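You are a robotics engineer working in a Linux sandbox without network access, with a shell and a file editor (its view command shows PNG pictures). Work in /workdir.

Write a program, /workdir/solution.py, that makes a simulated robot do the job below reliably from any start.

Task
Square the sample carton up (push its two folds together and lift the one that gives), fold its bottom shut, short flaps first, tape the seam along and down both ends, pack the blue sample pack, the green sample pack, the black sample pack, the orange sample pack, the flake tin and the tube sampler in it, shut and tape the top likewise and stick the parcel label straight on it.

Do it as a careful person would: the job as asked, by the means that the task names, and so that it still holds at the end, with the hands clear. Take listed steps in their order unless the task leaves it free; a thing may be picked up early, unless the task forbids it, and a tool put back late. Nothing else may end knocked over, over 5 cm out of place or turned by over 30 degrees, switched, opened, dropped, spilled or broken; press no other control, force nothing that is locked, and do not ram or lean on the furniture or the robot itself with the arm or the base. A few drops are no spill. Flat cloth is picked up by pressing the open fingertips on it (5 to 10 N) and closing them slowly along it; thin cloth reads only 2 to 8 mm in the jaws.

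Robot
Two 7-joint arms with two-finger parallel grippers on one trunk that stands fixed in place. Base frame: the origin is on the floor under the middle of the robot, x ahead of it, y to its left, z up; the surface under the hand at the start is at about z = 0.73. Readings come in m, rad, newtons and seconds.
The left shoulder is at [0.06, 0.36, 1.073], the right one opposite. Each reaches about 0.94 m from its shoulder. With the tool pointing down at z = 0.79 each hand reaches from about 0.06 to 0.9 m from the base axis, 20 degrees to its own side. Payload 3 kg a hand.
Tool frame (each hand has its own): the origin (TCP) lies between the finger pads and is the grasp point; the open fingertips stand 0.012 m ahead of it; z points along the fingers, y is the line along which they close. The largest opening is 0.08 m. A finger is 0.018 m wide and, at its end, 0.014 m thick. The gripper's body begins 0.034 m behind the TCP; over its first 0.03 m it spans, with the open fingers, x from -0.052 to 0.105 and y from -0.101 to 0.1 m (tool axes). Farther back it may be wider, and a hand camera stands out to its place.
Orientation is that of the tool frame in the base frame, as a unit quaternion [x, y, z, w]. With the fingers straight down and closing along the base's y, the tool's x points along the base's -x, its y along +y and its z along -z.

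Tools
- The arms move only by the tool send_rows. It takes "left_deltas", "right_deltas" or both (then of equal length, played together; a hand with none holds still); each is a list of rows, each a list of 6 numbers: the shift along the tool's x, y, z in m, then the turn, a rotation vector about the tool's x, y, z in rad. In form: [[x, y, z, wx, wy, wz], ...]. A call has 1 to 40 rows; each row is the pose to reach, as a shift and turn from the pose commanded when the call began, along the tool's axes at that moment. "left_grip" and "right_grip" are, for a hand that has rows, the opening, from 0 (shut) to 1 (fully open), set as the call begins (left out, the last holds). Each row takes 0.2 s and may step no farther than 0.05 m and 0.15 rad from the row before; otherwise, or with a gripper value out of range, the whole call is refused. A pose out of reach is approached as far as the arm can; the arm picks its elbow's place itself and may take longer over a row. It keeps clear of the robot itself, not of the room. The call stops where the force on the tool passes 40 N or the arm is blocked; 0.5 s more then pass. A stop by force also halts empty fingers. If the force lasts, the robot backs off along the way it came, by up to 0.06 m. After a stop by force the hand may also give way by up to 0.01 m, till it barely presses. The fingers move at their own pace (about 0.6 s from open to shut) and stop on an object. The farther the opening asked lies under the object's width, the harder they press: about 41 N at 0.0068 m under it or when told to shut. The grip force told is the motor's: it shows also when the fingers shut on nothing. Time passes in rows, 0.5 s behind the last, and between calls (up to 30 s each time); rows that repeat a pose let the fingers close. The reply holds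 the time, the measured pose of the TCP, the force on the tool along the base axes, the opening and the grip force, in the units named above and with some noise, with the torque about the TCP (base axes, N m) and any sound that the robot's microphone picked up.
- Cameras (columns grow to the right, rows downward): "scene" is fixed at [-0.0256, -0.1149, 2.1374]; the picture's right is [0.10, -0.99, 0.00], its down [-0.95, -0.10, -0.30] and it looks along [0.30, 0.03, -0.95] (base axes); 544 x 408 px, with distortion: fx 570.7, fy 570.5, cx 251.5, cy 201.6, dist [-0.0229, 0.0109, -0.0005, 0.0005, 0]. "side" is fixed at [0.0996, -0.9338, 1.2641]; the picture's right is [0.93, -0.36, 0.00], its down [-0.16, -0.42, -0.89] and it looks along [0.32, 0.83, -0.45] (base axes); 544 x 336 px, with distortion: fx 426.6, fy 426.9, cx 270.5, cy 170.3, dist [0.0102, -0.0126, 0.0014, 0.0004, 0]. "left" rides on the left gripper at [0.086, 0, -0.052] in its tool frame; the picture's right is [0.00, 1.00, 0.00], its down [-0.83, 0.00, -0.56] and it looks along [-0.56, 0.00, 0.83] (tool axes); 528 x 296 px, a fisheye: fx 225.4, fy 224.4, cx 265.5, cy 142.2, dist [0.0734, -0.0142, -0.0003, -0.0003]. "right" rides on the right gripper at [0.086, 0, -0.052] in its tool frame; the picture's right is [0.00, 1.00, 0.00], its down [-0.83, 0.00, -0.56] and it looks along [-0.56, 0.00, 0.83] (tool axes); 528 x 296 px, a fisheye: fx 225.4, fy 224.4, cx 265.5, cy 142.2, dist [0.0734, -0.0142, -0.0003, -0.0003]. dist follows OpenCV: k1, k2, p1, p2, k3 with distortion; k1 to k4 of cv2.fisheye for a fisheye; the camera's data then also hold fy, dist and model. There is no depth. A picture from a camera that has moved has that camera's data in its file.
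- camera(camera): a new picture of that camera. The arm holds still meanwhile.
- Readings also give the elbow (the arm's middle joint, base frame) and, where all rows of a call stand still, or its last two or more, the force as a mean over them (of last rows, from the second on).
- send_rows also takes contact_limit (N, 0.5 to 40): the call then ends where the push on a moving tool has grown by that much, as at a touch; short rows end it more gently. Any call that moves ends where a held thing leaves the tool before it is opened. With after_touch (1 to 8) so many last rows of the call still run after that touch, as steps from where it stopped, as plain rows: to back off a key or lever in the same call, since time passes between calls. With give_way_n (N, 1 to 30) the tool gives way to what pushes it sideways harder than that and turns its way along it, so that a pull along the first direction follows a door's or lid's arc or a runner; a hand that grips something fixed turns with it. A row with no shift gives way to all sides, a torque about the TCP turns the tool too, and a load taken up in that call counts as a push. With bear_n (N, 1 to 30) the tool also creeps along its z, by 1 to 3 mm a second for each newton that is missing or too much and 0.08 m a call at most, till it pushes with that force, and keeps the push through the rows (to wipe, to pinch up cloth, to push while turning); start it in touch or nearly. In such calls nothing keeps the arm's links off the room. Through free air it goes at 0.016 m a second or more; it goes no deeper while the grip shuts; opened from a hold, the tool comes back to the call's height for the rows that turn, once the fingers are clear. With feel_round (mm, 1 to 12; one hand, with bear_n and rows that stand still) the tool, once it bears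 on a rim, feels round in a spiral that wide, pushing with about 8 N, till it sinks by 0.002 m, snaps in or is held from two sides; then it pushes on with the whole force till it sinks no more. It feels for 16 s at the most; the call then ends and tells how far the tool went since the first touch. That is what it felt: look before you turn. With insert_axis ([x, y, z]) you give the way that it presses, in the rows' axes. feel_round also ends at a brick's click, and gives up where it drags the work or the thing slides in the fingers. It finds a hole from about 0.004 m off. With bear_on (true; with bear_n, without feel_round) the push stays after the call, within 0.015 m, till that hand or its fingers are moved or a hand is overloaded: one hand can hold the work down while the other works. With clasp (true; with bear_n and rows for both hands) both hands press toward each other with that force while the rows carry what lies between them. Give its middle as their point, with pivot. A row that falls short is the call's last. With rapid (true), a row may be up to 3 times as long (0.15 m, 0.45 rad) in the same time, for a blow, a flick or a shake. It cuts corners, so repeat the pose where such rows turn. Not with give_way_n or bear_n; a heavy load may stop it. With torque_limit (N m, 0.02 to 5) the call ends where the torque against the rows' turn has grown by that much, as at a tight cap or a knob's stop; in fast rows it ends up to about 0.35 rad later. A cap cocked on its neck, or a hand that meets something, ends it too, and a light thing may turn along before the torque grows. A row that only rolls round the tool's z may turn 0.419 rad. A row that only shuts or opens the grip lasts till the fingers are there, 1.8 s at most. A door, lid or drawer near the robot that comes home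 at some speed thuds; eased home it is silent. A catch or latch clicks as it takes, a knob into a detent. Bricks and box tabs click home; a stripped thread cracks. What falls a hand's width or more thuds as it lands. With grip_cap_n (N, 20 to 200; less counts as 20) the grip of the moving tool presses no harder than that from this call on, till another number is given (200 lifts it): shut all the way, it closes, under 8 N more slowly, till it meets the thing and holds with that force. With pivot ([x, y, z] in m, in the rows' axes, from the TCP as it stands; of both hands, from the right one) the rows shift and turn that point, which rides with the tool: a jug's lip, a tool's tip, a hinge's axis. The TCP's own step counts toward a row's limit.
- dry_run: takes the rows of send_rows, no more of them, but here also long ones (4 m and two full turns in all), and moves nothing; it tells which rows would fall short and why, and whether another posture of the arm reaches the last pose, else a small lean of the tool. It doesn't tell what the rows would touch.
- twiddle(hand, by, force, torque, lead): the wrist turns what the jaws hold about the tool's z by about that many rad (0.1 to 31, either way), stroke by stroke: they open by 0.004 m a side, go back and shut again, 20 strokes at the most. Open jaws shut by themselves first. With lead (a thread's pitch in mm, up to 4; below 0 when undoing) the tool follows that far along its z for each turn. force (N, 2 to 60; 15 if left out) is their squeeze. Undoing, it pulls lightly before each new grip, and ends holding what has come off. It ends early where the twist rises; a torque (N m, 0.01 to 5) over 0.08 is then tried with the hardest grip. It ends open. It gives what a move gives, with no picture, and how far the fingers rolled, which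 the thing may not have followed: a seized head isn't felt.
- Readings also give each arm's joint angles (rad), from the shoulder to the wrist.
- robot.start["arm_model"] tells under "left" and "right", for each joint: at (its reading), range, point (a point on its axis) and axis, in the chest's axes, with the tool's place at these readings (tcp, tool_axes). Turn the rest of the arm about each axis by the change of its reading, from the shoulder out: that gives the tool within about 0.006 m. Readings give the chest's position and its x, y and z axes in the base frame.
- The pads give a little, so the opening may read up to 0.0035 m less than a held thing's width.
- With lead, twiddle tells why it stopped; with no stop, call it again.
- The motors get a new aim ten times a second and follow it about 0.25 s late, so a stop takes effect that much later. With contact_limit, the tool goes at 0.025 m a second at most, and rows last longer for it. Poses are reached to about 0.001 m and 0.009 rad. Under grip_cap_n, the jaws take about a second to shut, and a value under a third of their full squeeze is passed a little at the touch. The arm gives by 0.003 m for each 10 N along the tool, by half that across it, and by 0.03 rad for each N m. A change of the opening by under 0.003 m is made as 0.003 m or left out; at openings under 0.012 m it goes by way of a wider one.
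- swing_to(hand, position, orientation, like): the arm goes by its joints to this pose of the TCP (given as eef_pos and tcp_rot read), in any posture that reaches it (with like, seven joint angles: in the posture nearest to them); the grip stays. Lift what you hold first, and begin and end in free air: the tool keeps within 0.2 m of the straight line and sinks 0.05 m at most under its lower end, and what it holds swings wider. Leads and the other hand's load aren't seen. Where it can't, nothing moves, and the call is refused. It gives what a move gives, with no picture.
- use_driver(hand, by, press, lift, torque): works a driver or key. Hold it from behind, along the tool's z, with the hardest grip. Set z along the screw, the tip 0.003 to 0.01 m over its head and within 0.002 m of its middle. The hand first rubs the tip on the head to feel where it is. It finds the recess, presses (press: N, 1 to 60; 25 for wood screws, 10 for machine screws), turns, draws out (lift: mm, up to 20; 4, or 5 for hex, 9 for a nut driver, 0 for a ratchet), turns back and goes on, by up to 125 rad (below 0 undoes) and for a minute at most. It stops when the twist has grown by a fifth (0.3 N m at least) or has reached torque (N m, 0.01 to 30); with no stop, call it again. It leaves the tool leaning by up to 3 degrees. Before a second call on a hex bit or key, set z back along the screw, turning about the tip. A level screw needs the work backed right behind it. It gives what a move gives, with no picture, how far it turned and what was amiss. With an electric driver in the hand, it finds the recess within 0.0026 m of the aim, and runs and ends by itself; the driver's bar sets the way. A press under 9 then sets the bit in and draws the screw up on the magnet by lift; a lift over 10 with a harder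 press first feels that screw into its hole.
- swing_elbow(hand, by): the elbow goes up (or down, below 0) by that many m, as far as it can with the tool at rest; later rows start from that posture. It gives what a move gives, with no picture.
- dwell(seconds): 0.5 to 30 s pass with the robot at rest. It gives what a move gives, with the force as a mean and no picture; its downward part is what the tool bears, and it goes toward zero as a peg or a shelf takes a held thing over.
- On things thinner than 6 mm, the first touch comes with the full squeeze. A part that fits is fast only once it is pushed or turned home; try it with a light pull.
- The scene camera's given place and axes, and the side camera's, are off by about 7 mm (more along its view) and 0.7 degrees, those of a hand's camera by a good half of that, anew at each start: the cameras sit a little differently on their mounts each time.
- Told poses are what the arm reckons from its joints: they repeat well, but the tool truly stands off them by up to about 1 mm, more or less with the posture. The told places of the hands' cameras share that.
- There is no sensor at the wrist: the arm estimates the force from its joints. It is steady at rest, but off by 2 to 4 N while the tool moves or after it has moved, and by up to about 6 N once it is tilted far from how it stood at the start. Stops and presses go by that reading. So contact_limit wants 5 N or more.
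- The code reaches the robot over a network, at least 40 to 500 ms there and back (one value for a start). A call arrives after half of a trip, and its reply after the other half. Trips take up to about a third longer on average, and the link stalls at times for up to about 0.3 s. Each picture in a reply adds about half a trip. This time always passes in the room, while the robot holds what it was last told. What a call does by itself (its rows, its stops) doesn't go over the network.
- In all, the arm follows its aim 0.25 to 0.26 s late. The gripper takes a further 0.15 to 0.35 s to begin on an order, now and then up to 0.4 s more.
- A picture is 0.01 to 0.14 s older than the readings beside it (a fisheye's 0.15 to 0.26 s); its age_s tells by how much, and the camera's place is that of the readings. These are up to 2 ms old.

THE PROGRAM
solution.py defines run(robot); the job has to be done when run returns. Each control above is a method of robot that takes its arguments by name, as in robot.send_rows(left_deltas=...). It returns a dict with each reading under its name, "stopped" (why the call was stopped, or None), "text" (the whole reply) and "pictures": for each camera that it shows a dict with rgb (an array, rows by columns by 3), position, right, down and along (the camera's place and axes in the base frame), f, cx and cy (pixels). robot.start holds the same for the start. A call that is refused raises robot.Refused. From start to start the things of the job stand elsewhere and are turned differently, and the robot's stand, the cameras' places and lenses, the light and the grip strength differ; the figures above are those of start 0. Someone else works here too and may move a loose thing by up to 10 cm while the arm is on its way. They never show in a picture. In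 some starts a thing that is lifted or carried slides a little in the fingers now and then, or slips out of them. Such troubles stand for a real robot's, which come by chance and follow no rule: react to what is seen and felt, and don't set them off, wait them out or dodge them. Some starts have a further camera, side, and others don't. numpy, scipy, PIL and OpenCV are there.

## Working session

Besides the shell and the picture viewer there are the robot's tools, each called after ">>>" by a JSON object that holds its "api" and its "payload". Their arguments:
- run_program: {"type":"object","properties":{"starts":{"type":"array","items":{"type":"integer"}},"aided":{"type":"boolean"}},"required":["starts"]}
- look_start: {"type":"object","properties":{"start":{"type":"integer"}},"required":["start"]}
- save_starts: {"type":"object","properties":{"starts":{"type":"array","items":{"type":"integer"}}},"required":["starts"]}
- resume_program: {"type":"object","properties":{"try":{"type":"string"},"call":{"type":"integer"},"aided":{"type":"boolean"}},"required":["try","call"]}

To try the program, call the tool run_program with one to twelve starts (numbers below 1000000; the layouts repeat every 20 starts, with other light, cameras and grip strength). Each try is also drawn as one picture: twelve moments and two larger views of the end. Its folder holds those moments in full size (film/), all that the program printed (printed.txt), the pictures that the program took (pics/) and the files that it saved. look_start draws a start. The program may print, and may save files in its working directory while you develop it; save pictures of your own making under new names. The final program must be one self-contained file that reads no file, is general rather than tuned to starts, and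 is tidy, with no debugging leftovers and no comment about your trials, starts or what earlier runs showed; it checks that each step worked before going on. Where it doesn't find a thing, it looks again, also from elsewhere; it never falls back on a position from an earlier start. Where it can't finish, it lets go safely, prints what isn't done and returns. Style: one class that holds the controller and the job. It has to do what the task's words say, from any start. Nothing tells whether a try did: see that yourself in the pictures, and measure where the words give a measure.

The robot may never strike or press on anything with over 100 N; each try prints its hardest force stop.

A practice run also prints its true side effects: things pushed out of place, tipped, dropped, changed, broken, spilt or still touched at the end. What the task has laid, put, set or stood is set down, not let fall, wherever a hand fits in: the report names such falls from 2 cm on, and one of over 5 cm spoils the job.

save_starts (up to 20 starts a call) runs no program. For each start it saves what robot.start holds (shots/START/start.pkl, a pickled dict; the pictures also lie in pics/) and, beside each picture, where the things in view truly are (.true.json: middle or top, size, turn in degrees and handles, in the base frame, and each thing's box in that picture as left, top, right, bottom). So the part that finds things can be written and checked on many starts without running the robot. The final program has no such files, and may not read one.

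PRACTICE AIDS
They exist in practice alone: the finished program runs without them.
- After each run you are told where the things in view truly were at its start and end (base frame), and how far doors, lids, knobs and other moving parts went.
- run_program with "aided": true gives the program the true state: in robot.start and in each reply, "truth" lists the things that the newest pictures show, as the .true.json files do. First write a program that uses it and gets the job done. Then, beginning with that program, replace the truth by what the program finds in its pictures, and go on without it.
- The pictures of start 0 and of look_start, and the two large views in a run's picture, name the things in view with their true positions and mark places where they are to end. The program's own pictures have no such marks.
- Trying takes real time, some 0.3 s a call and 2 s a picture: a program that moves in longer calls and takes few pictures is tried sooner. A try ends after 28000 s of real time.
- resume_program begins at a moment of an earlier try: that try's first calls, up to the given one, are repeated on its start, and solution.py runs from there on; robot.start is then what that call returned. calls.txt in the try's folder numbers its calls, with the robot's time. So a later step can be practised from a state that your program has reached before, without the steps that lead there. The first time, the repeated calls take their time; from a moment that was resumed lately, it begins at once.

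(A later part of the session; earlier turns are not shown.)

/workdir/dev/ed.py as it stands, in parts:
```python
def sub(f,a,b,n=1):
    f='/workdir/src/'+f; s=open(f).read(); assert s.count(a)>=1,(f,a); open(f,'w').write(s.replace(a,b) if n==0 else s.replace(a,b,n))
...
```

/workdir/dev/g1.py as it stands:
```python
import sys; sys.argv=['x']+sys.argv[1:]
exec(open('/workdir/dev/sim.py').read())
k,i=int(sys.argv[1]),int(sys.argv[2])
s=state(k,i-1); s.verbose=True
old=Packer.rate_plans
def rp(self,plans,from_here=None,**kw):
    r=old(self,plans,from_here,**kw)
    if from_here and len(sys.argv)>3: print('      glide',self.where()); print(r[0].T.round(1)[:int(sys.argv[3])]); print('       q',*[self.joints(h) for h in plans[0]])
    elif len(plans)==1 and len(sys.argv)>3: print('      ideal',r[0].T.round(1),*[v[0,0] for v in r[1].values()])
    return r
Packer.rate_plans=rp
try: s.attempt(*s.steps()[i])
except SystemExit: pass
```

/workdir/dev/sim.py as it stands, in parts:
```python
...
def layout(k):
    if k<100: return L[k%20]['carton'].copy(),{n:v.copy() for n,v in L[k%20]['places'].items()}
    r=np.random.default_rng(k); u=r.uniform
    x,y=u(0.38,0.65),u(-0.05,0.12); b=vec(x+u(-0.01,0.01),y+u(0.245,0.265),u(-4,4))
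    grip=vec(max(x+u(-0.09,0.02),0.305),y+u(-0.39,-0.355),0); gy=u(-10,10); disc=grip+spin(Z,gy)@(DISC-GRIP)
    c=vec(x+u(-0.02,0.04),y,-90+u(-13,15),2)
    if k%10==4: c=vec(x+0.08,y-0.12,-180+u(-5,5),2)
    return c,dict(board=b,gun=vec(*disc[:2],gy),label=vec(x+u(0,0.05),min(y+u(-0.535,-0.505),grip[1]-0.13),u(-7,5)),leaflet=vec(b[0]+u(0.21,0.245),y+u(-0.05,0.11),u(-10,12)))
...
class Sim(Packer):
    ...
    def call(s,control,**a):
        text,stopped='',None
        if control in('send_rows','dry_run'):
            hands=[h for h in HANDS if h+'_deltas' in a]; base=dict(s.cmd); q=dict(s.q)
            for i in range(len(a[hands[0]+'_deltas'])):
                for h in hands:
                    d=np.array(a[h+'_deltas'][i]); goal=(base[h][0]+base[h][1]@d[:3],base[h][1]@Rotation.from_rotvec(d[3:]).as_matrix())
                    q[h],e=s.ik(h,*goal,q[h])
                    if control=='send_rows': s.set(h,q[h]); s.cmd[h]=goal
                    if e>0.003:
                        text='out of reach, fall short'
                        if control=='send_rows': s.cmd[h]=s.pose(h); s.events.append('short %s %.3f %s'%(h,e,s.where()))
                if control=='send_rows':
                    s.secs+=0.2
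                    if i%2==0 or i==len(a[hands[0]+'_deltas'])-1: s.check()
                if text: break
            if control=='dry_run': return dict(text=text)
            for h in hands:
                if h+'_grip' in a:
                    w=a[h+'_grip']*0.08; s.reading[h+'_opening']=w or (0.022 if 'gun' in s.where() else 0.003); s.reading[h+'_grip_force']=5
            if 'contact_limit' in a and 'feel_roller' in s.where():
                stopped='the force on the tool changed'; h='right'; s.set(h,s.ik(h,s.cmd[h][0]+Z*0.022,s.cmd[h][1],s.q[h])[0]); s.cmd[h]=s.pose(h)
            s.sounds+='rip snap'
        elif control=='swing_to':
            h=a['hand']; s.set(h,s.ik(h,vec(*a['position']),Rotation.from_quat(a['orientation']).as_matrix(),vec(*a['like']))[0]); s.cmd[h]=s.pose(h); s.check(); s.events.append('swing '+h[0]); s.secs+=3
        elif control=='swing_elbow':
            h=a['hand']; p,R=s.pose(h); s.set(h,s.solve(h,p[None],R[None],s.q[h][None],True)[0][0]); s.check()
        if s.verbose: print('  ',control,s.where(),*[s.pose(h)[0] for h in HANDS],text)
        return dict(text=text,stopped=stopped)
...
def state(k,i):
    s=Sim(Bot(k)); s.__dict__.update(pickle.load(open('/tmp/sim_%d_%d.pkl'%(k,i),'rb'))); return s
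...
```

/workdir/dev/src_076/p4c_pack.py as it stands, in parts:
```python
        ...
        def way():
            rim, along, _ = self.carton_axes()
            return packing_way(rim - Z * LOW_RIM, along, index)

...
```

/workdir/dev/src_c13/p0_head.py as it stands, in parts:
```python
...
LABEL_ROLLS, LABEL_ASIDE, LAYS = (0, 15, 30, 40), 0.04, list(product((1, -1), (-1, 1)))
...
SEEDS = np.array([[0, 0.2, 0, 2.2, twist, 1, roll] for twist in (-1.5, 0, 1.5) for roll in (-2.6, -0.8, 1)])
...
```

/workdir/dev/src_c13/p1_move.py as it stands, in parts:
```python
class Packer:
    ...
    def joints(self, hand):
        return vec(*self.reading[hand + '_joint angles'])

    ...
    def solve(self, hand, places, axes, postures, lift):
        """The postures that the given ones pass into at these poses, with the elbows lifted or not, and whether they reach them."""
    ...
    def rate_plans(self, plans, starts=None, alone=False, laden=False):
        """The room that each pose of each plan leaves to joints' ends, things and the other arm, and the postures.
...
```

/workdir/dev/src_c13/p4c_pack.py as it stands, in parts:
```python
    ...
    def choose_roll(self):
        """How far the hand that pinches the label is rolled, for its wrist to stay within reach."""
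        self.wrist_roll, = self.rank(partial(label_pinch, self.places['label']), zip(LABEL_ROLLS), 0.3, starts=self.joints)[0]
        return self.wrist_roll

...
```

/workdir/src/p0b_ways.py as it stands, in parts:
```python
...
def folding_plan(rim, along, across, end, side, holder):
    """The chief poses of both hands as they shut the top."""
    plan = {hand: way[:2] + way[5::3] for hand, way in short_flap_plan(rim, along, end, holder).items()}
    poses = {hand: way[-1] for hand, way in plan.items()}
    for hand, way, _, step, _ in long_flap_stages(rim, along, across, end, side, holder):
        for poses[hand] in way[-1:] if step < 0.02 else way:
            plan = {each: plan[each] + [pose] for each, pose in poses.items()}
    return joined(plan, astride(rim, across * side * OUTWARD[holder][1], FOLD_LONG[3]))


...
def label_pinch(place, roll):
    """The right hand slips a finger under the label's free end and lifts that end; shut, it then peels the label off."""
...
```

```bash
cd /workdir; cat > /tmp/t6.py <<'EOF'
import sys; A=sys.argv[1:]; sys.argv=['x']
exec(open('/workdir/dev/sim.py').read())
for k in map(int,A):
  s=state(1,17); s.places['label']=layout(k)[1]['label']; print(k,s.places['label'],s.joints('right'))
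  for roll in (0,15,30,40,50):
    plan=label_pinch(s.places['label'],roll)
    r,q=s.rate_plans([plan],alone=True); print('  ',roll,r[:,0].round(1),q['right'][2,0].round(1),end=' | ')
    q0=s.solve('right',plan['right'][0][0][None],plan['right'][0][1][None],SEEDS[[3]],True)[0][0]
    r,q=s.rate_plans([plan],lambda h:q0,alone=True); print(r[:,0].round(1),q['right'][2,0].round(1))
EOF
python3 /tmp/t6.py 1 0 2 9
```

```text
1 [ 0.393 -0.508 -7.607] [ 0.366 -0.604  0.179  2.708  0.118  1.034 -1.118]
   0 [ 0.1  0.5  0.3  0.4  0.6  0.4 -0.4] [ 0.9 -0.7 -2.   2.8 -2.7  0.3 -3.1] | [ 0.1  0.5  0.3  0.4  0.6  0.4 -0.4] [ 0.9 -0.7 -2.   2.8 -2.7  0.3 -3.1]
   15 [0.2 0.2 0.6 0.5 0.4 0.3 0.2] [-0.4  0.1 -0.1  2.9  2.   0.5 -0.9] | [-0.5  0.1  0.2  0.1  0.  -0.2 -0.8] [-2.2  0.8  1.   2.7 -2.6  0.  -3.4]
   30 [0.5 0.4 0.7 0.6 0.6 0.5 0.6] [-0.5  0.1 -0.2  2.8  1.6  0.8 -0.7] | [-1.  -0.5 -0.4 -0.5 -0.6 -0.7 -2. ] [ 1.2 -0.9 -2.3  2.4 -2.9 -0.3 -3.1]
   40 [0.8 0.7 0.7 0.9 0.8 0.7 0.7] [ 0.3  0.4 -1.1  2.7  1.5  1.3 -0.6] | [-2.  -0.9 -0.8 -0.9 -0.9 -2.  -2. ] [ 1.3 -1.  -2.3  2.3 -2.9 -0.5 -3.1]
   50 [1.  1.  0.5 1.  1.  1.  1. ] [-0.5  0.3 -0.4  2.6  1.2  1.2 -0.6] | [-2. -2. -2. -2. -2. -2. -2.] [ 1.3 -1.1 -2.4  2.3 -2.9 -0.6 -3.2]
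0 [ 0.415 -0.515  0.   ] [ 0.366 -0.604  0.179  2.708  0.118  1.034 -1.118]
   0 [0.5 0.6 0.9 0.8 0.7 0.6 0.2] [-0.3  0.1 -0.1  2.8  2.4  0.4 -1.2] | [-0.1  0.5  0.6  0.5  0.4  0.2 -0.4] [-2.1  0.8  1.1  2.7 -2.7  0.2 -3.3]
   15 [0.5 0.5 0.8 0.7 0.6 0.5 0.5] [-0.3  0.1 -0.3  2.8  1.8  0.6 -0.8] | [-0.7 -0.2 -0.1 -0.2 -0.3 -0.4 -1. ] [ 1.2 -0.8 -2.2  2.5 -2.6 -0.1 -3.4]
   30 [1.  0.8 0.7 1.  0.9 0.8 0.9] [-0.4  0.2 -0.3  2.7  1.4  0.8 -0.6] | [-2.  -0.8 -0.7 -0.8 -0.8 -0.9 -2. ] [ 1.3 -0.9 -2.3  2.3 -2.9 -0.5 -3.1]
   40 [1.  1.  0.4 0.9 1.  1.  1. ] [-0.4  0.3 -0.4  2.6  1.3  1.  -0.6] | [-2. -2. -2. -2. -2. -2. -2.] [ 1.4 -1.  -2.4  2.2 -2.9 -0.6 -3.1]
   50 [1.  1.  0.2 0.6 1.  1.  1. ] [-0.5  0.4 -0.3  2.5  1.1  1.2 -0.5] | [-2. -2. -2. -2. -2. -2. -2.] [ 1.4 -1.  -2.4  2.2 -2.9 -0.6 -3.2]
2 [ 0.447 -0.511 -2.885] [ 0.366 -0.604  0.179  2.708  0.118  1.034 -1.118]
   0 [0.6 0.8 0.4 0.8 0.7 0.6 0.4] [-0.3  0.2 -0.1  2.7  2.5  0.4 -1.3] | [ 0.1  0.7  0.5  0.7  0.6  0.4 -0.4] [-2.1  0.8  1.1  2.7 -2.6  0.3 -3.3]
   15 [0.7 0.7 0.3 0.8 0.9 0.8 0.7] [-0.3  0.1 -0.2  2.7  1.9  0.5 -0.8] | [-0.6 -0.1  0.1 -0.  -0.1 -0.3 -1. ] [-1.9  0.8  0.9  2.5 -2.5 -0.1 -3.4]
   30 [1.  0.9 0.1 0.6 1.  1.  1. ] [-0.3  0.2 -0.3  2.7  1.5  0.8 -0.6] | [-2.  -0.7 -0.6 -0.6 -0.7 -0.8 -2. ] [ 1.4 -0.9 -2.3  2.3 -2.9 -0.4 -3. ]
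   40 [ 1.   1.  -0.1  0.3  0.9  1.   1. ] [-0.4  0.3 -0.3  2.6  1.4  1.  -0.5] | [-2. -2. -2. -2. -2. -2. -2.] [ 1.5 -1.  -2.3  2.1 -2.9 -0.6 -3.1]
   50 [ 1.   0.7 -0.4  0.1  0.6  1.   1. ] [-0.5  0.4 -0.3  2.5  1.2  1.2 -0.5] | [-2. -2. -2. -2. -2. -2. -2.] [ 1.4 -1.1 -2.3  2.2 -2.9 -0.6 -3.1]
9 [ 0.656 -0.459 -3.999] [ 0.366 -0.604  0.179  2.708  0.118  1.034 -1.118]
   0 [0.3 0.4 0.4 0.4 0.3 0.1 0.3] [ 0.2  0.5 -0.2  2.1  2.4  0.1 -0.7] | [-0.9 -2.  -2.  -2.  -1.  -0.8 -0.9] [ 0.4  0.7 -0.8  2.3 -1.  -0.6 -3.6]
   15 [1.  0.7 0.4 0.9 0.8 0.8 0.9] [-0.1  0.5 -0.1  2.2  1.9  0.3 -0.4] | [-0.5  0.   0.1 -0.  -0.2 -0.4 -1. ] [-1.2  0.9  0.7  2.1 -2.2 -0.1 -3.3]
   30 [1.  0.6 0.5 0.9 1.  1.  1. ] [-0.2  0.5 -0.1  2.2  1.7  0.7 -0.3] | [-1.  -0.6 -0.6 -0.7 -0.7 -0.8 -2. ] [-1.1  1.   0.7  1.8 -2.6 -0.4 -2.9]
   40 [1.  0.5 0.6 1.  1.  1.  1. ] [-0.3  0.5 -0.1  2.2  1.5  0.9 -0.2] | [-2. -1. -2. -2. -2. -2. -2.] [-1.1  1.2  0.8  1.6 -2.9 -0.6 -2.7]
   50 [1.  0.4 0.7 1.  1.  1.  1. ] [-0.5  0.6  0.1  2.1  1.4  1.  -0.2] | [-2. -2. -2. -2. -2. -2. -2.] [-1.2  1.3  0.9  1.6 -2.9 -0.6 -2.8]
```

```bash
cd /workdir; cat > /tmp/e1.py <<'EOF'
exec(open('/workdir/dev/ed.py').read())
sub('p4c_pack.py',"zip(LABEL_ROLLS), 0.3, starts=self.joints)[0]","zip(LABEL_ROLLS), 0.4)[0]")
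sub('p0b_ways.py',"for poses[hand] in way[-1:] if step < 0.02 else way:","for poses[hand] in way[::-3][::-1] if step < 0.02 else way:")
EOF
python3 /tmp/e1.py; sed -i 's/def rp(self,plans,from_here=None,\*\*kw)/def rp(self,plans,starts=None,**kw)/; s/old(self,plans,from_here,/old(self,plans,starts,/; s/if from_here and/if starts and/' dev/g1.py
sed -i "s/s.events.append('swing '+h\[0\])/s.events.append(('HELD ' if h in s.held else '')+'swing '+h[0])/" dev/sim.py
nohup python3 dev/sim.py -p 1 7 17 3 4 6 9 10 12 13 14 15 16 18 19 5 8 11 0 2 > /tmp/sweep.txt 2>&1 &
MF=3 python3 dev/build.py 0-19
```

```text
(no output)
```

>>> {"api": "run_program", "payload": {"starts": [0,3,4,9,10,11,12,13,15,17,18,1], "aided": true}}

```text
start 0: the program ran to its end; ended at 176 s after 82 calls; force stops 2, the hardest at 40 N; side effects: none; picture: runs/078_start0/film.png
truly, at the start (base frame, m): sample carton middle [0.381, 0.001, 0.732], turned -91.0 degrees; sample pack middle [0.251, 0.193, 0.752], turned -1.0 degrees; sample carton inside top [0.336, 0.002, 0.813], turned -91.0 degrees; sample pack middle [0.339, 0.192, 0.752], turned -1.0 degrees; sample pack middle [0.427, 0.191, 0.752], turned -1.0 degrees; sample pack middle [0.515, 0.19, 0.752], turned -1.0 degrees; flake tin middle [0.304, 0.314, 0.753], turned -91.0 degrees; tube sampler middle [0.454, 0.313, 0.757], turned -91.0 degrees; parcel label middle [0.423, -0.515, 0.805], turned -90.0 degrees; sample carton back top flap middle [0.47, -0.16, 0.741], turned to 0.0 degrees (shut 90.0, open 0.0); sample carton front top flap middle [0.472, 0.0, 0.732], turned to 0.0 degrees (shut 90.0, open 0.0); sample carton left top flap middle [0.469, 0.035, 0.738], turned to 0.0 degrees (shut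 90.0, open 0.0); sample carton back wall middle [0.378, -0.159, 0.741], turned to 178.0 degrees (shut 90.0, open 0.0); carton leaflet middle [0.714, -0.033, 0.863], turned -82.0 degrees; sample carton left wall middle [0.382, 0.036, 0.738], turned to 2.0 degrees (shut 90.0, open 0.0); sample carton right wall middle [0.378, -0.194, 0.735], turned to 2.0 degrees (shut 90.0, open 0.0)
truly, at the end (base frame, m): sample carton middle [0.383, 0.054, 0.751], turned -92.0 degrees; sample pack middle [0.251, 0.193, 0.752], turned -1.0 degrees; sample carton inside top [0.338, 0.042, 0.831], turned -92.0 degrees; sample pack middle [0.338, 0.196, 0.752], turned -1.0 degrees; sample pack middle [0.427, 0.194, 0.752], turned -1.0 degrees; sample pack middle [0.517, 0.192, 0.752], turned 0.0 degrees; flake tin middle [0.304, 0.314, 0.753], turned -91.0 degrees; tube sampler middle [0.454, 0.313, 0.757], turned -91.0 degrees; parcel label middle [0.423, -0.515, 0.805], turned -90.0 degrees; sample carton left bottom flap middle [0.297, 0.089, 0.775], turned to -0.9 degrees (shut 90.0, open 0.0); sample carton left wall middle [0.384, 0.087, 0.774], turned to 9.7 degrees (shut 90.0, open 0.0); sample carton back bottom flap middle [0.287, -0.104, 0.755], turned to 0.1 degrees (shut 90.0, open 0.0); sample carton back wall middle [0.378, -0.107, 0.755], turned to 170.3 degrees (shut 90.0, open 0.0); sample carton front bottom flap middle [0.292, 0.056, 0.752], turned to 1.1 degrees (shut 90.0, open 0.0); sample carton left top flap middle [0.472, 0.084, 0.774], turned to -0.6 degrees (shut 90.0, open 0.0); sample carton right bottom flap middle [0.29, -0.137, 0.732], turned to -0.1 degrees (shut 90.0, open 0.0)
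truly, parts that move: sample carton back top flap turns from 90 (shut) to 0 (open) degrees: 0 at the start, 0 to 0.1 on the way, 0.1 at the end; sample carton front top flap turns from 90 (shut) to 0 (open) degrees: 0 at the start, 0 to 0.7 on the way, 0.7 at the end; sample carton left top flap turns from 90 (shut) to 0 (open) degrees: 0 at the start, -0.6 to 0 on the way, -0.6 at the end; sample carton back wall turns from 90 (shut) to 0 (open) degrees: 178 at the start, 85.3 to 178 on the way, 170.3 at the end; sample carton left wall turns from 90 (shut) to 0 (open) degrees: 2 at the start, 2 to 94.7 on the way, 9.7 at the end; sample carton right wall turns from 90 (shut) to 0 (open) degrees: 2 at the start, 2 to 94.7 on the way, 9.7 at the end; sample carton left bottom flap turns from 90 (shut) to 0 (open) degrees: 0 at the start, -0.9 to 0 on the way, -0.9 at the end; sample carton right bottom flap turns from 90 (shut) to 0 (open) degrees: -0 at the start, -0.1 to -0 on the way, -0.1 at the end
Trouble in squaring the carton up: stopped in row 6 (right hand): the force on the tool passed its limit at 40 N (the readings are from after the stop); the commanded pose is now the measured one
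Trouble in squaring the carton up: stopped in row 10 (left hand): the force on the tool passed its limit at 40 N (the readings are from after the stop); the commanded pose is now the measured one
Trouble in squaring the carton up: it is out of reach
Trouble in squaring the carton up: it is out of reach
CRASH SystemExit('too many troubles') [('attempt', 1805), ('attempt', 1773), ('back_off', 1809)]
FAILED 1 squaring the carton up call 82

start 3: the program ran to its end; ended at 800 s after 326 calls; force stops 0; side effects: none; picture: runs/078_start3/film.png
truly, at the start (base frame, m): sample carton middle [0.492, 0.034, 0.732], turned -91.0 degrees; sample pack middle [0.345, 0.264, 0.752], turned -3.0 degrees; sample carton inside top [0.447, 0.034, 0.813], turned -91.0 degrees; sample pack middle [0.433, 0.26, 0.752], turned -3.0 degrees; sample pack middle [0.521, 0.256, 0.752], turned -3.0 degrees; sample pack middle [0.609, 0.252, 0.752], turned -3.0 degrees; flake tin middle [0.403, 0.383, 0.753], turned -93.0 degrees; tube sampler middle [0.552, 0.376, 0.757], turned -93.0 degrees; parcel label middle [0.504, -0.466, 0.805], turned -87.0 degrees; sample board middle [0.479, 0.31, 0.735], turned -93.0 degrees; sample carton back wall middle [0.491, -0.126, 0.741], turned to 178.0 degrees (shut 90.0, open 0.0); sample carton back top flap middle [0.582, -0.127, 0.741], turned to 0.0 degrees (shut 90.0, open 0.0); sample carton back bottom flap middle [0.399, -0.125, 0.741], turned to 0.0 degrees (shut 90.0, open 0.0); sample carton right bottom flap middle [0.403, -0.161, 0.735], turned to -0.0 degrees (shut 90.0, open 0.0); sample carton front top flap middle [0.583, 0.033, 0.732], turned to 0.0 degrees (shut 90.0, open 0.0); red tape gun middle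 [0.495, -0.306, 0.759], turned 2.0 degrees
truly, at the end (base frame, m): sample carton middle [0.38, 0.06, 0.861], turned -110.0 degrees; sample pack middle [0.345, 0.264, 0.752], turned -3.0 degrees; sample carton inside top [0.456, 0.032, 0.906], turned -110.0 degrees; sample pack middle [0.433, 0.26, 0.752], turned -3.0 degrees; sample pack middle [0.521, 0.256, 0.752], turned -3.0 degrees; sample pack middle [0.609, 0.252, 0.752], turned -3.0 degrees; flake tin middle [0.403, 0.383, 0.753], turned -93.0 degrees; tube sampler middle [0.552, 0.376, 0.757], turned -93.0 degrees; parcel label middle [0.504, -0.466, 0.805], turned -87.0 degrees; sample carton back wall middle [0.533, 0.003, 0.861], turned to 90.2 degrees (shut 90.0, open 0.0); sample carton back top flap middle [0.533, 0.003, 0.77], turned to 0.2 degrees (shut 90.0, open 0.0); sample carton back bottom flap middle [0.495, 0.017, 0.912], turned to 89.9 degrees (shut 90.0, open 0.0); sample carton front top flap middle [0.38, 0.06, 0.77], turned to 0.5 degrees (shut 90.0, open 0.0); sample carton front bottom flap middle [0.418, 0.046, 0.912], turned to 90.1 degrees (shut 90.0, open 0.0); sample carton left bottom flap middle [0.483, 0.103, 0.908], turned to 89.9 degrees (shut 90.0, open 0.0); sample carton right bottom flap middle [0.43, -0.04, 0.908], turned to 89.9 degrees (shut 90.0, open 0.0)
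truly, parts that move: sample carton back wall turns from 90 (shut) to 0 (open) degrees: 178 at the start, 45 to 178 on the way, 90.2 at the end; sample carton back top flap turns from 90 (shut) to 0 (open) degrees: 0 at the start, 0 to 0.9 on the way, 0.2 at the end; sample carton back bottom flap turns from 90 (shut) to 0 (open) degrees: 0 at the start, -104.5 to 90.3 on the way, 89.9 at the end; sample carton right bottom flap turns from 90 (shut) to 0 (open) degrees: -0 at the start, -0 to 134.1 on the way, 89.9 at the end; sample carton front top flap turns from 90 (shut) to 0 (open) degrees: 0 at the start, 0 to 0.8 on the way, 0.5 at the end; sample carton left bottom flap turns from 90 (shut) to 0 (open) degrees: 0 at the start, 0 to 132.7 on the way, 89.9 at the end; sample carton left wall turns from 90 (shut) to 0 (open) degrees: 2 at the start, 2 to 135 on the way, 89.8 at the end; sample carton left top flap turns from 90 (shut) to 0 (open) degrees: 0 at the start, 0 to 0 on the way, 0 at the end
Trouble in turning the carton over: stopped in row 5 (right hand): the arm was blocked; the commanded pose is now the measured one
Trouble in turning the carton over: stopped in row 6 (right hand): the arm was blocked; the commanded pose is now the measured one
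Trouble in turning the carton over: stopped in row 7 (right hand): the arm was blocked; the commanded pose is now the measured one
Trouble in turning the carton over: stopped in row 7 (right hand): the arm was blocked; the commanded pose is now the measured one
CRASH SystemExit('too many troubles') [('attempt', 1805), ('attempt', 1773), ('back_off', 1809)]
FAILED 7 turning the carton over call 326

start 4: the program ran to its end; ended at 833 s after 343 calls; force stops 0; side effects: none; picture: runs/078_start4/film.png
truly, at the start (base frame, m): sample carton middle [0.516, -0.125, 0.732], turned 178.0 degrees; sample pack middle [0.309, 0.193, 0.752], turned 3.0 degrees; sample carton inside top [0.518, -0.08, 0.813], turned 178.0 degrees; sample pack middle [0.396, 0.198, 0.752], turned 3.0 degrees; sample pack middle [0.484, 0.203, 0.752], turned 3.0 degrees; sample pack middle [0.572, 0.208, 0.752], turned 3.0 degrees; flake tin middle [0.354, 0.317, 0.753], turned -87.0 degrees; tube sampler middle [0.503, 0.326, 0.757], turned -87.0 degrees; parcel label middle [0.439, -0.508, 0.805], turned -93.0 degrees; sample carton left top flap middle [0.548, -0.214, 0.738], turned to 0.0 degrees (shut 90.0, open 0.0); sample carton left wall middle [0.551, -0.126, 0.738], turned to 2.0 degrees (shut 90.0, open 0.0); sample board middle [0.437, 0.252, 0.735], turned -87.0 degrees; sample carton front top flap middle [0.513, -0.216, 0.732], turned to 0.0 degrees (shut 90.0, open 0.0); sample carton left bottom flap middle [0.554, -0.039, 0.738], turned to 0.0 degrees (shut 90.0, open 0.0); carton leaflet middle [0.777, 0.061, 0.863], turned -93.0 degrees; muslin middle [0.613, 0.49, 0.752], its own corners [[0.62, 0.526, 0.731], [0.713, 0.522, 0.75], [0.549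, 0.49, 0.772], [0.479, 0.506, 0.735]], 20% lying open
truly, at the end (base frame, m): sample carton middle [0.334, 0.028, 0.861], turned -110.0 degrees; sample pack middle [0.309, 0.193, 0.752], turned 3.0 degrees; sample carton inside top [0.411, 0.0, 0.906], turned -110.0 degrees; sample pack middle [0.396, 0.198, 0.752], turned 3.0 degrees; sample pack middle [0.484, 0.203, 0.752], turned 3.0 degrees; sample pack middle [0.572, 0.208, 0.752], turned 3.0 degrees; flake tin middle [0.354, 0.317, 0.753], turned -87.0 degrees; tube sampler middle [0.503, 0.326, 0.757], turned -87.0 degrees; parcel label middle [0.439, -0.508, 0.805], turned -93.0 degrees; sample carton back bottom flap middle [0.45, -0.014, 0.912], turned to 89.9 degrees (shut 90.0, open 0.0); sample carton front bottom flap middle [0.373, 0.015, 0.912], turned to 90.2 degrees (shut 90.0, open 0.0); sample carton back wall middle [0.488, -0.028, 0.861], turned to 90.1 degrees (shut 90.0, open 0.0); sample carton left bottom flap middle [0.437, 0.072, 0.908], turned to 89.9 degrees (shut 90.0, open 0.0); sample carton right bottom flap middle [0.385, -0.071, 0.908], turned to 89.9 degrees (shut 90.0, open 0.0); sample carton back top flap middle [0.488, -0.028, 0.77], turned to 0.3 degrees (shut 90.0, open 0.0); sample carton front top flap middle [0.335, 0.028, 0.77], turned to 0.7 degrees (shut 90.0, open 0.0)
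truly, parts that move: sample carton left top flap turns from 90 (shut) to 0 (open) degrees: 0 at the start, 0 to 0.4 on the way, 0.3 at the end; sample carton left wall turns from 90 (shut) to 0 (open) degrees: 2 at the start, 2 to 135 on the way, 89.9 at the end; sample carton front top flap turns from 90 (shut) to 0 (open) degrees: 0 at the start, 0 to 0.9 on the way, 0.7 at the end; sample carton left bottom flap turns from 90 (shut) to 0 (open) degrees: 0 at the start, 0 to 133.4 on the way, 89.9 at the end; sample carton back bottom flap turns from 90 (shut) to 0 (open) degrees: 0 at the start, -104.9 to 90.3 on the way, 89.9 at the end; sample carton back top flap turns from 90 (shut) to 0 (open) degrees: 0 at the start, 0 to 1.1 on the way, 0.3 at the end; sample carton right bottom flap turns from 90 (shut) to 0 (open) degrees: -0 at the start, -0.1 to 135.2 on the way, 89.9 at the end; sample carton right top flap turns from 90 (shut) to 0 (open) degrees: -0 at the start, -0.1 to -0 on the way, -0 at the end
Trouble in turning the carton over: stopped in row 5 (right hand): the arm was blocked; the commanded pose is now the measured one
Trouble in turning the carton over: the carton has been moved
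Trouble in turning the carton over: the carton has been moved
Trouble in turning the carton over: the carton has been moved
CRASH SystemExit('too many troubles') [('attempt', 1805), ('attempt', 1773), ('back_off', 1809)]
FAILED 7 turning the carton over call 343

start 9: the program ran to its end; ended at 801 s after 414 calls; force stops 0; side effects: none; picture: runs/078_start9/film.png
truly, at the start (base frame, m): sample carton middle [0.627, 0.044, 0.732], turned -91.0 degrees; sample pack middle [0.517, 0.25, 0.752], turned 1.0 degrees; sample carton inside top [0.582, 0.044, 0.813], turned -91.0 degrees; sample pack middle [0.605, 0.252, 0.752], turned 1.0 degrees; sample pack middle [0.693, 0.253, 0.752], turned 1.0 degrees; sample pack middle [0.781, 0.255, 0.752], turned 1.0 degrees; flake tin middle [0.567, 0.373, 0.753], turned -89.0 degrees; tube sampler middle [0.717, 0.375, 0.757], turned -89.0 degrees; parcel label middle [0.656, -0.461, 0.805], turned -94.0 degrees; sample carton back bottom flap middle [0.533, -0.115, 0.741], turned to 0.0 degrees (shut 90.0, open 0.0); sample carton back wall middle [0.625, -0.116, 0.741], turned to 178.0 degrees (shut 90.0, open 0.0); sample carton right bottom flap middle [0.537, -0.15, 0.735], turned to -0.0 degrees (shut 90.0, open 0.0); red tape gun middle [0.673, -0.291, 0.759], turned -6.0 degrees; sample carton back top flap middle [0.716, -0.117, 0.741], turned to 0.0 degrees (shut 90.0, open 0.0); sample carton front bottom flap middle [0.535, 0.045, 0.732], turned to 0.0 degrees (shut 90.0, open 0.0); sample carton left bottom flap middle [0.54, 0.08, 0.738], turned to 0.0 degrees (shut 90.0, open 0.0)
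truly, at the end (base frame, m): sample carton middle [0.555, -0.015, 0.782], turned 59.0 degrees; sample pack middle [0.649, -0.01, 0.749], turned 62.0 degrees; sample carton inside top [0.625, -0.057, 0.738], turned 59.0 degrees; sample pack middle [0.601, -0.09, 0.749], turned 60.0 degrees; sample pack middle [0.698, 0.252, 0.752], turned 2.0 degrees; sample pack middle [0.781, 0.255, 0.752], turned 1.0 degrees; flake tin middle [0.567, 0.373, 0.753], turned -89.0 degrees; tube sampler middle [0.717, 0.375, 0.757], turned -89.0 degrees; parcel label middle [0.656, -0.461, 0.805], turned -94.0 degrees; sample carton back top flap middle [0.726, -0.116, 0.854], turned to -58.5 degrees (shut 90.0, open 0.0); sample carton front top flap middle [0.525, 0.002, 0.854], turned to -59.8 degrees (shut 90.0, open 0.0); sample carton left top flap middle [0.55, -0.186, 0.853], turned to -53.5 degrees (shut 90.0, open 0.0); sample carton right top flap middle [0.701, 0.072, 0.854], turned to -52.6 degrees (shut 90.0, open 0.0); sample carton back wall middle [0.696, -0.098, 0.782], turned to 90.2 degrees (shut 90.0, open 0.0); sample carton left wall middle [0.566, -0.158, 0.782], turned to 89.8 degrees (shut 90.0, open 0.0); sample carton right wall middle [0.685, 0.044, 0.782], turned to 89.8 degrees (shut 90.0, open 0.0)
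truly, parts that move: sample carton back bottom flap turns from 90 (shut) to 0 (open) degrees: 0 at the start, -102.5 to 90.3 on the way, 90 at the end; sample carton back wall turns from 90 (shut) to 0 (open) degrees: 178 at the start, 45 to 178 on the way, 90.2 at the end; sample carton right bottom flap turns from 90 (shut) to 0 (open) degrees: -0 at the start, -0 to 132.2 on the way, 89.8 at the end; sample carton back top flap turns from 90 (shut) to 0 (open) degrees: 0 at the start, -103 to 1.1 on the way, -58.5 at the end; sample carton front bottom flap turns from 90 (shut) to 0 (open) degrees: 0 at the start, -103.9 to 90.3 on the way, 90.1 at the end; sample carton left bottom flap turns from 90 (shut) to 0 (open) degrees: 0 at the start, 0 to 133 on the way, 89.8 at the end; sample carton left wall turns from 90 (shut) to 0 (open) degrees: 2 at the start, 2 to 135 on the way, 89.8 at the end; sample carton right wall turns from 90 (shut) to 0 (open) degrees: 2 at the start, 2 to 135 on the way, 89.8 at the end
Trouble in taping the bottom: the tape did not take at the far end
Trouble in packing the green sample pack: the green sample pack could not be taken
Trouble in packing the green sample pack: the green sample pack could not be taken
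CRASH SystemExit('too many misses') [('attempt', 1805), ('attempt', 1778), ('checked', 1803)]
FAILED 11 packing the green sample pack call 414

start 10: the program ran to its end; ended at 1286 s after 592 calls; force stops 1, the hardest at 40 N; side effects: none; picture: runs/078_start10/film.png
truly, at the start (base frame, m): sample carton middle [0.502, 0.091, 0.732], turned -89.0 degrees; sample pack middle [0.361, 0.289, 0.752], turned 3.0 degrees; sample carton inside top [0.457, 0.091, 0.813], turned -89.0 degrees; sample pack middle [0.449, 0.294, 0.752], turned 3.0 degrees; sample pack middle [0.537, 0.299, 0.752], turned 3.0 degrees; sample pack middle [0.625, 0.303, 0.752], turned 3.0 degrees; flake tin middle [0.407, 0.413, 0.753], turned -87.0 degrees; tube sampler middle [0.556, 0.422, 0.757], turned -87.0 degrees; parcel label middle [0.545, -0.42, 0.805], turned -91.0 degrees; sample carton back wall middle [0.503, -0.068, 0.741], turned to 178.0 degrees (shut 90.0, open 0.0); sample carton back top flap middle [0.595, -0.068, 0.741], turned to 0.0 degrees (shut 90.0, open 0.0); sample board middle [0.49, 0.348, 0.735], turned -87.0 degrees; sample carton back bottom flap middle [0.412, -0.069, 0.741], turned to 0.0 degrees (shut 90.0, open 0.0); sample carton right top flap middle [0.591, -0.103, 0.735], turned to -0.0 degrees (shut 90.0, open 0.0); sample carton left wall middle [0.502, 0.127, 0.738], turned to 2.0 degrees (shut 90.0, open 0.0); sample carton front top flap middle [0.593, 0.092, 0.732], turned to 0.0 degrees (shut 90.0, open 0.0)
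truly, at the end (base frame, m): sample carton middle [0.474, 0.11, 0.782], turned 20.0 degrees; sample pack middle [0.552, 0.055, 0.749], turned 23.0 degrees; sample carton inside top [0.502, 0.033, 0.738], turned 20.0 degrees; sample pack middle [0.464, 0.022, 0.748], turned 20.0 degrees; sample pack middle [0.545, 0.05, 0.772], turned 21.0 degrees; sample pack middle [0.46, 0.018, 0.772], turned 20.0 degrees; flake tin middle [0.542, 0.051, 0.795], turned -160.0 degrees; tube sampler middle [0.469, 0.021, 0.799], turned -159.0 degrees; parcel label middle [0.514, -0.002, 0.835], turned 110.0 degrees; sample carton left top flap middle [0.431, 0.007, 0.829], turned to 89.9 degrees (shut 90.0, open 0.0); sample carton front top flap middle [0.488, 0.071, 0.833], turned to 90.2 degrees (shut 90.0, open 0.0); sample carton back top flap middle [0.516, -0.006, 0.833], turned to 90.2 degrees (shut 90.0, open 0.0); sample carton right top flap middle [0.574, 0.058, 0.829], turned to 89.9 degrees (shut 90.0, open 0.0); sample carton left wall middle [0.392, -0.007, 0.782], turned to 89.9 degrees (shut 90.0, open 0.0); sample carton back wall middle [0.53, -0.044, 0.782], turned to 90.1 degrees (shut 90.0, open 0.0); sample carton left bottom flap middle [0.431, 0.007, 0.735], turned to 89.7 degrees (shut 90.0, open 0.0)
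truly, parts that move: sample carton back wall turns from 90 (shut) to 0 (open) degrees: 178 at the start, 45 to 178 on the way, 90.1 at the end; sample carton back top flap turns from 90 (shut) to 0 (open) degrees: 0 at the start, -102.2 to 90.3 on the way, 90.2 at the end; sample carton back bottom flap turns from 90 (shut) to 0 (open) degrees: 0 at the start, -104.4 to 90.3 on the way, 90 at the end; sample carton right top flap turns from 90 (shut) to 0 (open) degrees: -0 at the start, -98.2 to 105.8 on the way, 89.9 at the end; sample carton left wall turns from 90 (shut) to 0 (open) degrees: 2 at the start, 2 to 135.1 on the way, 89.9 at the end; sample carton front top flap turns from 90 (shut) to 0 (open) degrees: 0 at the start, -102.4 to 90.8 on the way, 90.2 at the end; sample carton left bottom flap turns from 90 (shut) to 0 (open) degrees: 0 at the start, 0 to 133.3 on the way, 89.7 at the end; sample carton right bottom flap turns from 90 (shut) to 0 (open) degrees: -0 at the start, -0 to 134.2 on the way, 89.7 at the end
Trouble in taping the bottom: stopped in row 7 (right hand): the held thing left the tool; the commanded pose is now the measured one
Trouble in taping the top: stopped in row 11 (right hand): the force on the tool passed its limit at 40 N (the readings are from after the stop); the commanded pose is now the measured one
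done: call 592 t=1285

start 11: the program ran to its end; ended at 334 s after 141 calls; force stops 4, the hardest at 59 N; side effects: wj label feed is still touched; picture: runs/078_start11/film.png
truly, at the start (base frame, m): sample carton middle [0.441, 0.098, 0.732], turned -83.0 degrees; sample pack middle [0.302, 0.298, 0.752], turned 4.0 degrees; sample carton inside top [0.397, 0.092, 0.813], turned -83.0 degrees; sample pack middle [0.39, 0.305, 0.752], turned 4.0 degrees; sample pack middle [0.478, 0.311, 0.752], turned 4.0 degrees; sample pack middle [0.566, 0.317, 0.752], turned 4.0 degrees; flake tin middle [0.346, 0.424, 0.753], turned -86.0 degrees; tube sampler middle [0.495, 0.434, 0.757], turned -86.0 degrees; parcel label middle [0.446, -0.411, 0.805], turned -96.0 degrees; sample board middle [0.43, 0.36, 0.735], turned -86.0 degrees; sample carton back wall middle [0.461, -0.061, 0.741], turned to 178.0 degrees (shut 90.0, open 0.0); sample carton back top flap middle [0.552, -0.049, 0.741], turned to 0.0 degrees (shut 90.0, open 0.0); sample carton left wall middle [0.437, 0.133, 0.738], turned to 2.0 degrees (shut 90.0, open 0.0); sample carton front top flap middle [0.532, 0.109, 0.732], turned to 0.0 degrees (shut 90.0, open 0.0); sample carton left top flap middle [0.524, 0.144, 0.738], turned to 0.0 degrees (shut 90.0, open 0.0); sample carton back bottom flap middle [0.371, -0.072, 0.741], turned to 0.0 degrees (shut 90.0, open 0.0)
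truly, at the end (base frame, m): sample carton middle [0.373, 0.112, 0.861], turned -140.0 degrees; sample pack middle [0.302, 0.298, 0.752], turned 4.0 degrees; sample carton inside top [0.425, 0.049, 0.906], turned -140.0 degrees; sample pack middle [0.39, 0.305, 0.752], turned 4.0 degrees; sample pack middle [0.478, 0.311, 0.752], turned 4.0 degrees; sample pack middle [0.566, 0.317, 0.752], turned 4.0 degrees; flake tin middle [0.346, 0.424, 0.753], turned -86.0 degrees; tube sampler middle [0.495, 0.434, 0.757], turned -86.0 degrees; parcel label middle [0.446, -0.411, 0.805], turned -96.0 degrees; red tape gun middle [0.478, -0.288, 0.759], turned 18.0 degrees; label feeder middle [0.472, -0.414, 0.767], turned -96.0 degrees; filter flannel middle [0.725, -0.353, 0.75], its own corners [[0.713, -0.358, 0.731], [0.648, -0.44, 0.74], [0.678, -0.441, 0.771], [0.848, -0.291, 0.731]], 26% lying open; sample carton back wall middle [0.478, -0.013, 0.861], turned to 90.1 degrees (shut 90.0, open 0.0); sample carton right wall middle [0.336, -0.026, 0.861], turned to 89.9 degrees (shut 90.0, open 0.0); sample carton right top flap middle [0.336, -0.026, 0.774], turned to 0.0 degrees (shut 90.0, open 0.0); sample carton back top flap middle [0.478, -0.013, 0.77], turned to 0.6 degrees (shut 90.0, open 0.0)
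truly, parts that move: sample carton back wall turns from 90 (shut) to 0 (open) degrees: 178 at the start, 45 to 178 on the way, 90.1 at the end; sample carton back top flap turns from 90 (shut) to 0 (open) degrees: 0 at the start, 0 to 0.6 on the way, 0.6 at the end; sample carton left wall turns from 90 (shut) to 0 (open) degrees: 2 at the start, 2 to 135.1 on the way, 89.9 at the end; sample carton front top flap turns from 90 (shut) to 0 (open) degrees: 0 at the start, 0 to 0.5 on the way, 0.5 at the end; sample carton left top flap turns from 90 (shut) to 0 (open) degrees: 0 at the start, 0 to 0 on the way, -0 at the end; sample carton back bottom flap turns from 90 (shut) to 0 (open) degrees: 0 at the start, -103.7 to 87.4 on the way, 43.7 at the end; sample carton right wall turns from 90 (shut) to 0 (open) degrees: 2 at the start, 2 to 135.1 on the way, 89.9 at the end; sample carton right bottom flap turns from 90 (shut) to 0 (open) degrees: -0 at the start, -0 to 133.5 on the way, 86.6 at the end
Trouble in taping the bottom: stopped in row 8 (right hand): the force on the tool passed its limit at 59 N (the readings are from after the stop); the commanded pose is now the measured one
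Trouble in taping the bottom: stopped in row 7 (right hand): the force on the tool passed its limit at 40 N (the readings are from after the stop); the commanded pose is now the measured one
Trouble in taping the bottom: stopped in row 6 (right hand): the force on the tool passed its limit at 40 N (the readings are from after the stop); the commanded pose is now the measured one
Trouble in taping the bottom: stopped in row 6 (right hand): the force on the tool passed its limit at 40 N (the readings are from after the stop); the commanded pose is now the measured one
CRASH SystemExit('too many troubles') [('attempt', 1805), ('attempt', 1773), ('back_off', 1809)]
FAILED 6 taping the bottom call 141

start 12: the program ran to its end; ended at 804 s after 342 calls; force stops 0; side effects: none; picture: runs/078_start12/film.png
truly, at the start (base frame, m): sample carton middle [0.507, 0.053, 0.732], turned -103.0 degrees; sample pack middle [0.343, 0.264, 0.752], turned -1.0 degrees; sample carton inside top [0.464, 0.063, 0.813], turned -103.0 degrees; sample pack middle [0.431, 0.262, 0.752], turned -1.0 degrees; sample pack middle [0.519, 0.26, 0.752], turned -1.0 degrees; sample pack middle [0.607, 0.258, 0.752], turned -1.0 degrees; flake tin middle [0.398, 0.384, 0.753], turned -91.0 degrees; tube sampler middle [0.548, 0.381, 0.757], turned -91.0 degrees; parcel label middle [0.509, -0.457, 0.805], turned -94.0 degrees; sample board middle [0.476, 0.313, 0.735], turned -91.0 degrees; sample carton back top flap middle [0.561, -0.123, 0.741], turned to 0.0 degrees (shut 90.0, open 0.0); sample carton back wall middle [0.472, -0.103, 0.741], turned to 178.0 degrees (shut 90.0, open 0.0); sample carton front top flap middle [0.596, 0.032, 0.732], turned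 to 0.0 degrees (shut 90.0, open 0.0); red tape gun middle [0.456, -0.29, 0.759], turned -6.0 degrees; sample carton left top flap middle [0.6, 0.068, 0.738], turned to 0.0 degrees (shut 90.0, open 0.0); muslin middle [0.663, 0.54, 0.752], its own corners [[0.67, 0.576, 0.731], [0.764, 0.572, 0.75], [0.599, 0.54, 0.772], [0.529, 0.556, 0.735]], 20% lying open
truly, at the end (base frame, m): sample carton middle [0.437, 0.06, 0.861], turned -150.0 degrees; sample pack middle [0.343, 0.264, 0.752], turned -1.0 degrees; sample carton inside top [0.478, -0.011, 0.906], turned -150.0 degrees; sample pack middle [0.431, 0.262, 0.752], turned -1.0 degrees; sample pack middle [0.519, 0.26, 0.752], turned -1.0 degrees; sample pack middle [0.607, 0.258, 0.752], turned -1.0 degrees; flake tin middle [0.398, 0.384, 0.753], turned -91.0 degrees; tube sampler middle [0.548, 0.381, 0.757], turned -91.0 degrees; parcel label middle [0.509, -0.457, 0.805], turned -94.0 degrees; sample carton right bottom flap middle [0.411, -0.05, 0.908], turned to 90.0 degrees (shut 90.0, open 0.0); sample carton front bottom flap middle [0.457, 0.024, 0.912], turned to 90.3 degrees (shut 90.0, open 0.0); sample carton back bottom flap middle [0.497, -0.047, 0.912], turned to 90.2 degrees (shut 90.0, open 0.0); sample carton left bottom flap middle [0.543, 0.026, 0.908], turned to 90.0 degrees (shut 90.0, open 0.0); sample carton right wall middle [0.376, -0.07, 0.861], turned to 89.6 degrees (shut 90.0, open 0.0); sample carton back wall middle [0.518, -0.083, 0.861], turned to 90.4 degrees (shut 90.0, open 0.0); sample carton left wall middle [0.579, 0.046, 0.861], turned to 89.6 degrees (shut 90.0, open 0.0)
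truly, parts that move: sample carton back top flap turns from 90 (shut) to 0 (open) degrees: 0 at the start, -0.1 to 1.2 on the way, 1 at the end; sample carton back wall turns from 90 (shut) to 0 (open) degrees: 178 at the start, 45 to 178 on the way, 90.4 at the end; sample carton front top flap turns from 90 (shut) to 0 (open) degrees: 0 at the start, 0 to 1.3 on the way, 1 at the end; sample carton left top flap turns from 90 (shut) to 0 (open) degrees: 0 at the start, 0 to 0 on the way, -0 at the end; sample carton left bottom flap turns from 90 (shut) to 0 (open) degrees: 0 at the start, 0 to 133.8 on the way, 90 at the end; sample carton left wall turns from 90 (shut) to 0 (open) degrees: 2 at the start, 2 to 135 on the way, 89.6 at the end; sample carton front bottom flap turns from 90 (shut) to 0 (open) degrees: 0 at the start, -104.1 to 90.3 on the way, 90.3 at the end; sample carton right bottom flap turns from 90 (shut) to 0 (open) degrees: -0 at the start, -0 to 134.6 on the way, 90 at the end
CRASH SystemExit('too many misses') [('attempt', 1805), ('attempt', 1778), ('checked', 1803)]
FAILED 6 taping the bottom call 342

start 13: the program ran to its end; ended at 568 s after 273 calls; force stops 1, the hardest at 40 N; side effects: wj carton back bottom is still touched; wj carton front bottom is still touched; wj gun is still touched; picture: runs/078_start13/film.png
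truly, at the start (base frame, m): sample carton middle [0.479, 0.118, 0.732], turned -85.0 degrees; sample pack middle [0.366, 0.325, 0.752], turned -2.0 degrees; sample carton inside top [0.435, 0.114, 0.813], turned -85.0 degrees; sample pack middle [0.454, 0.322, 0.752], turned -2.0 degrees; sample pack middle [0.542, 0.318, 0.752], turned -2.0 degrees; sample pack middle [0.63, 0.315, 0.752], turned -2.0 degrees; flake tin middle [0.423, 0.445, 0.753], turned -92.0 degrees; tube sampler middle [0.573, 0.439, 0.757], turned -92.0 degrees; parcel label middle [0.5, -0.42, 0.805], turned -90.0 degrees; carton leaflet middle [0.803, 0.048, 0.863], turned -92.0 degrees; sample carton back top flap middle [0.585, -0.033, 0.741], turned to 0.0 degrees (shut 90.0, open 0.0); sample carton back wall middle [0.494, -0.041, 0.741], turned to 178.0 degrees (shut 90.0, open 0.0); sample board middle [0.5, 0.372, 0.735], turned -92.0 degrees; sample carton front top flap middle [0.57, 0.126, 0.732], turned to 0.0 degrees (shut 90.0, open 0.0); sample carton left top flap middle [0.563, 0.161, 0.738], turned to 0.0 degrees (shut 90.0, open 0.0); sample carton back bottom flap middle [0.403, -0.049, 0.741], turned to 0.0 degrees (shut 90.0, open 0.0)
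truly, at the end (base frame, m): sample carton middle [0.541, 0.112, 0.861], turned -160.0 degrees; sample pack middle [0.366, 0.325, 0.752], turned -2.0 degrees; sample carton inside top [0.568, 0.035, 0.906], turned -160.0 degrees; sample pack middle [0.454, 0.322, 0.752], turned -2.0 degrees; sample pack middle [0.542, 0.318, 0.752], turned -2.0 degrees; sample pack middle [0.63, 0.315, 0.752], turned -2.0 degrees; flake tin middle [0.423, 0.445, 0.753], turned -92.0 degrees; tube sampler middle [0.573, 0.439, 0.757], turned -92.0 degrees; parcel label middle [0.5, -0.42, 0.805], turned -90.0 degrees; sample carton right bottom flap middle [0.497, 0.009, 0.908], turned to 90.0 degrees (shut 90.0, open 0.0); sample carton right wall middle [0.458, -0.005, 0.861], turned to 89.9 degrees (shut 90.0, open 0.0); red tape gun middle [0.724, 0.106, 1.045], turned 98.0 degrees; sample carton back bottom flap middle [0.582, -0.004, 0.912], turned to 90.3 degrees (shut 90.0, open 0.0); sample carton front bottom flap middle [0.554, 0.074, 0.912], turned to 90.3 degrees (shut 90.0, open 0.0); sample carton back wall middle [0.596, -0.042, 0.861], turned to 90.1 degrees (shut 90.0, open 0.0); sample carton left bottom flap middle [0.64, 0.061, 0.908], turned to 90.0 degrees (shut 90.0, open 0.0)
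truly, parts that move: sample carton back top flap turns from 90 (shut) to 0 (open) degrees: 0 at the start, 0 to 1.3 on the way, 0.4 at the end; sample carton back wall turns from 90 (shut) to 0 (open) degrees: 178 at the start, 45 to 178 on the way, 90.1 at the end; sample carton front top flap turns from 90 (shut) to 0 (open) degrees: 0 at the start, 0 to 1 on the way, 0.9 at the end; sample carton left top flap turns from 90 (shut) to 0 (open) degrees: 0 at the start, 0 to 0 on the way, 0 at the end; sample carton back bottom flap turns from 90 (shut) to 0 (open) degrees: 0 at the start, -103.6 to 90.3 on the way, 90.3 at the end; sample carton left wall turns from 90 (shut) to 0 (open) degrees: 2 at the start, 2 to 135 on the way, 89.9 at the end; sample carton left bottom flap turns from 90 (shut) to 0 (open) degrees: 0 at the start, 0 to 134.4 on the way, 90 at the end; sample carton right bottom flap turns from 90 (shut) to 0 (open) degrees: -0 at the start, -0 to 134 on the way, 90 at the end
Trouble in squaring the carton up: stopped in row 34 (right hand): the force on the tool passed its limit at 40 N (the readings are from after the stop); the commanded pose is now the measured one
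Trouble in taping the bottom: the tape did not take at the far end
Trouble in taping the bottom: the tape did not take at the far end
Trouble in taping the bottom: the tape did not take at the far end
CRASH SystemExit('too many troubles') [('attempt', 1805), ('attempt', 1773), ('back_off', 1809)]
FAILED 6 taping the bottom call 273

start 15: the program ran to its end; ended at 603 s after 265 calls; force stops 0; side effects: wj carton back bottom is still touched; wj carton front bottom is still touched; wj gun is still touched; picture: runs/078_start15/film.png
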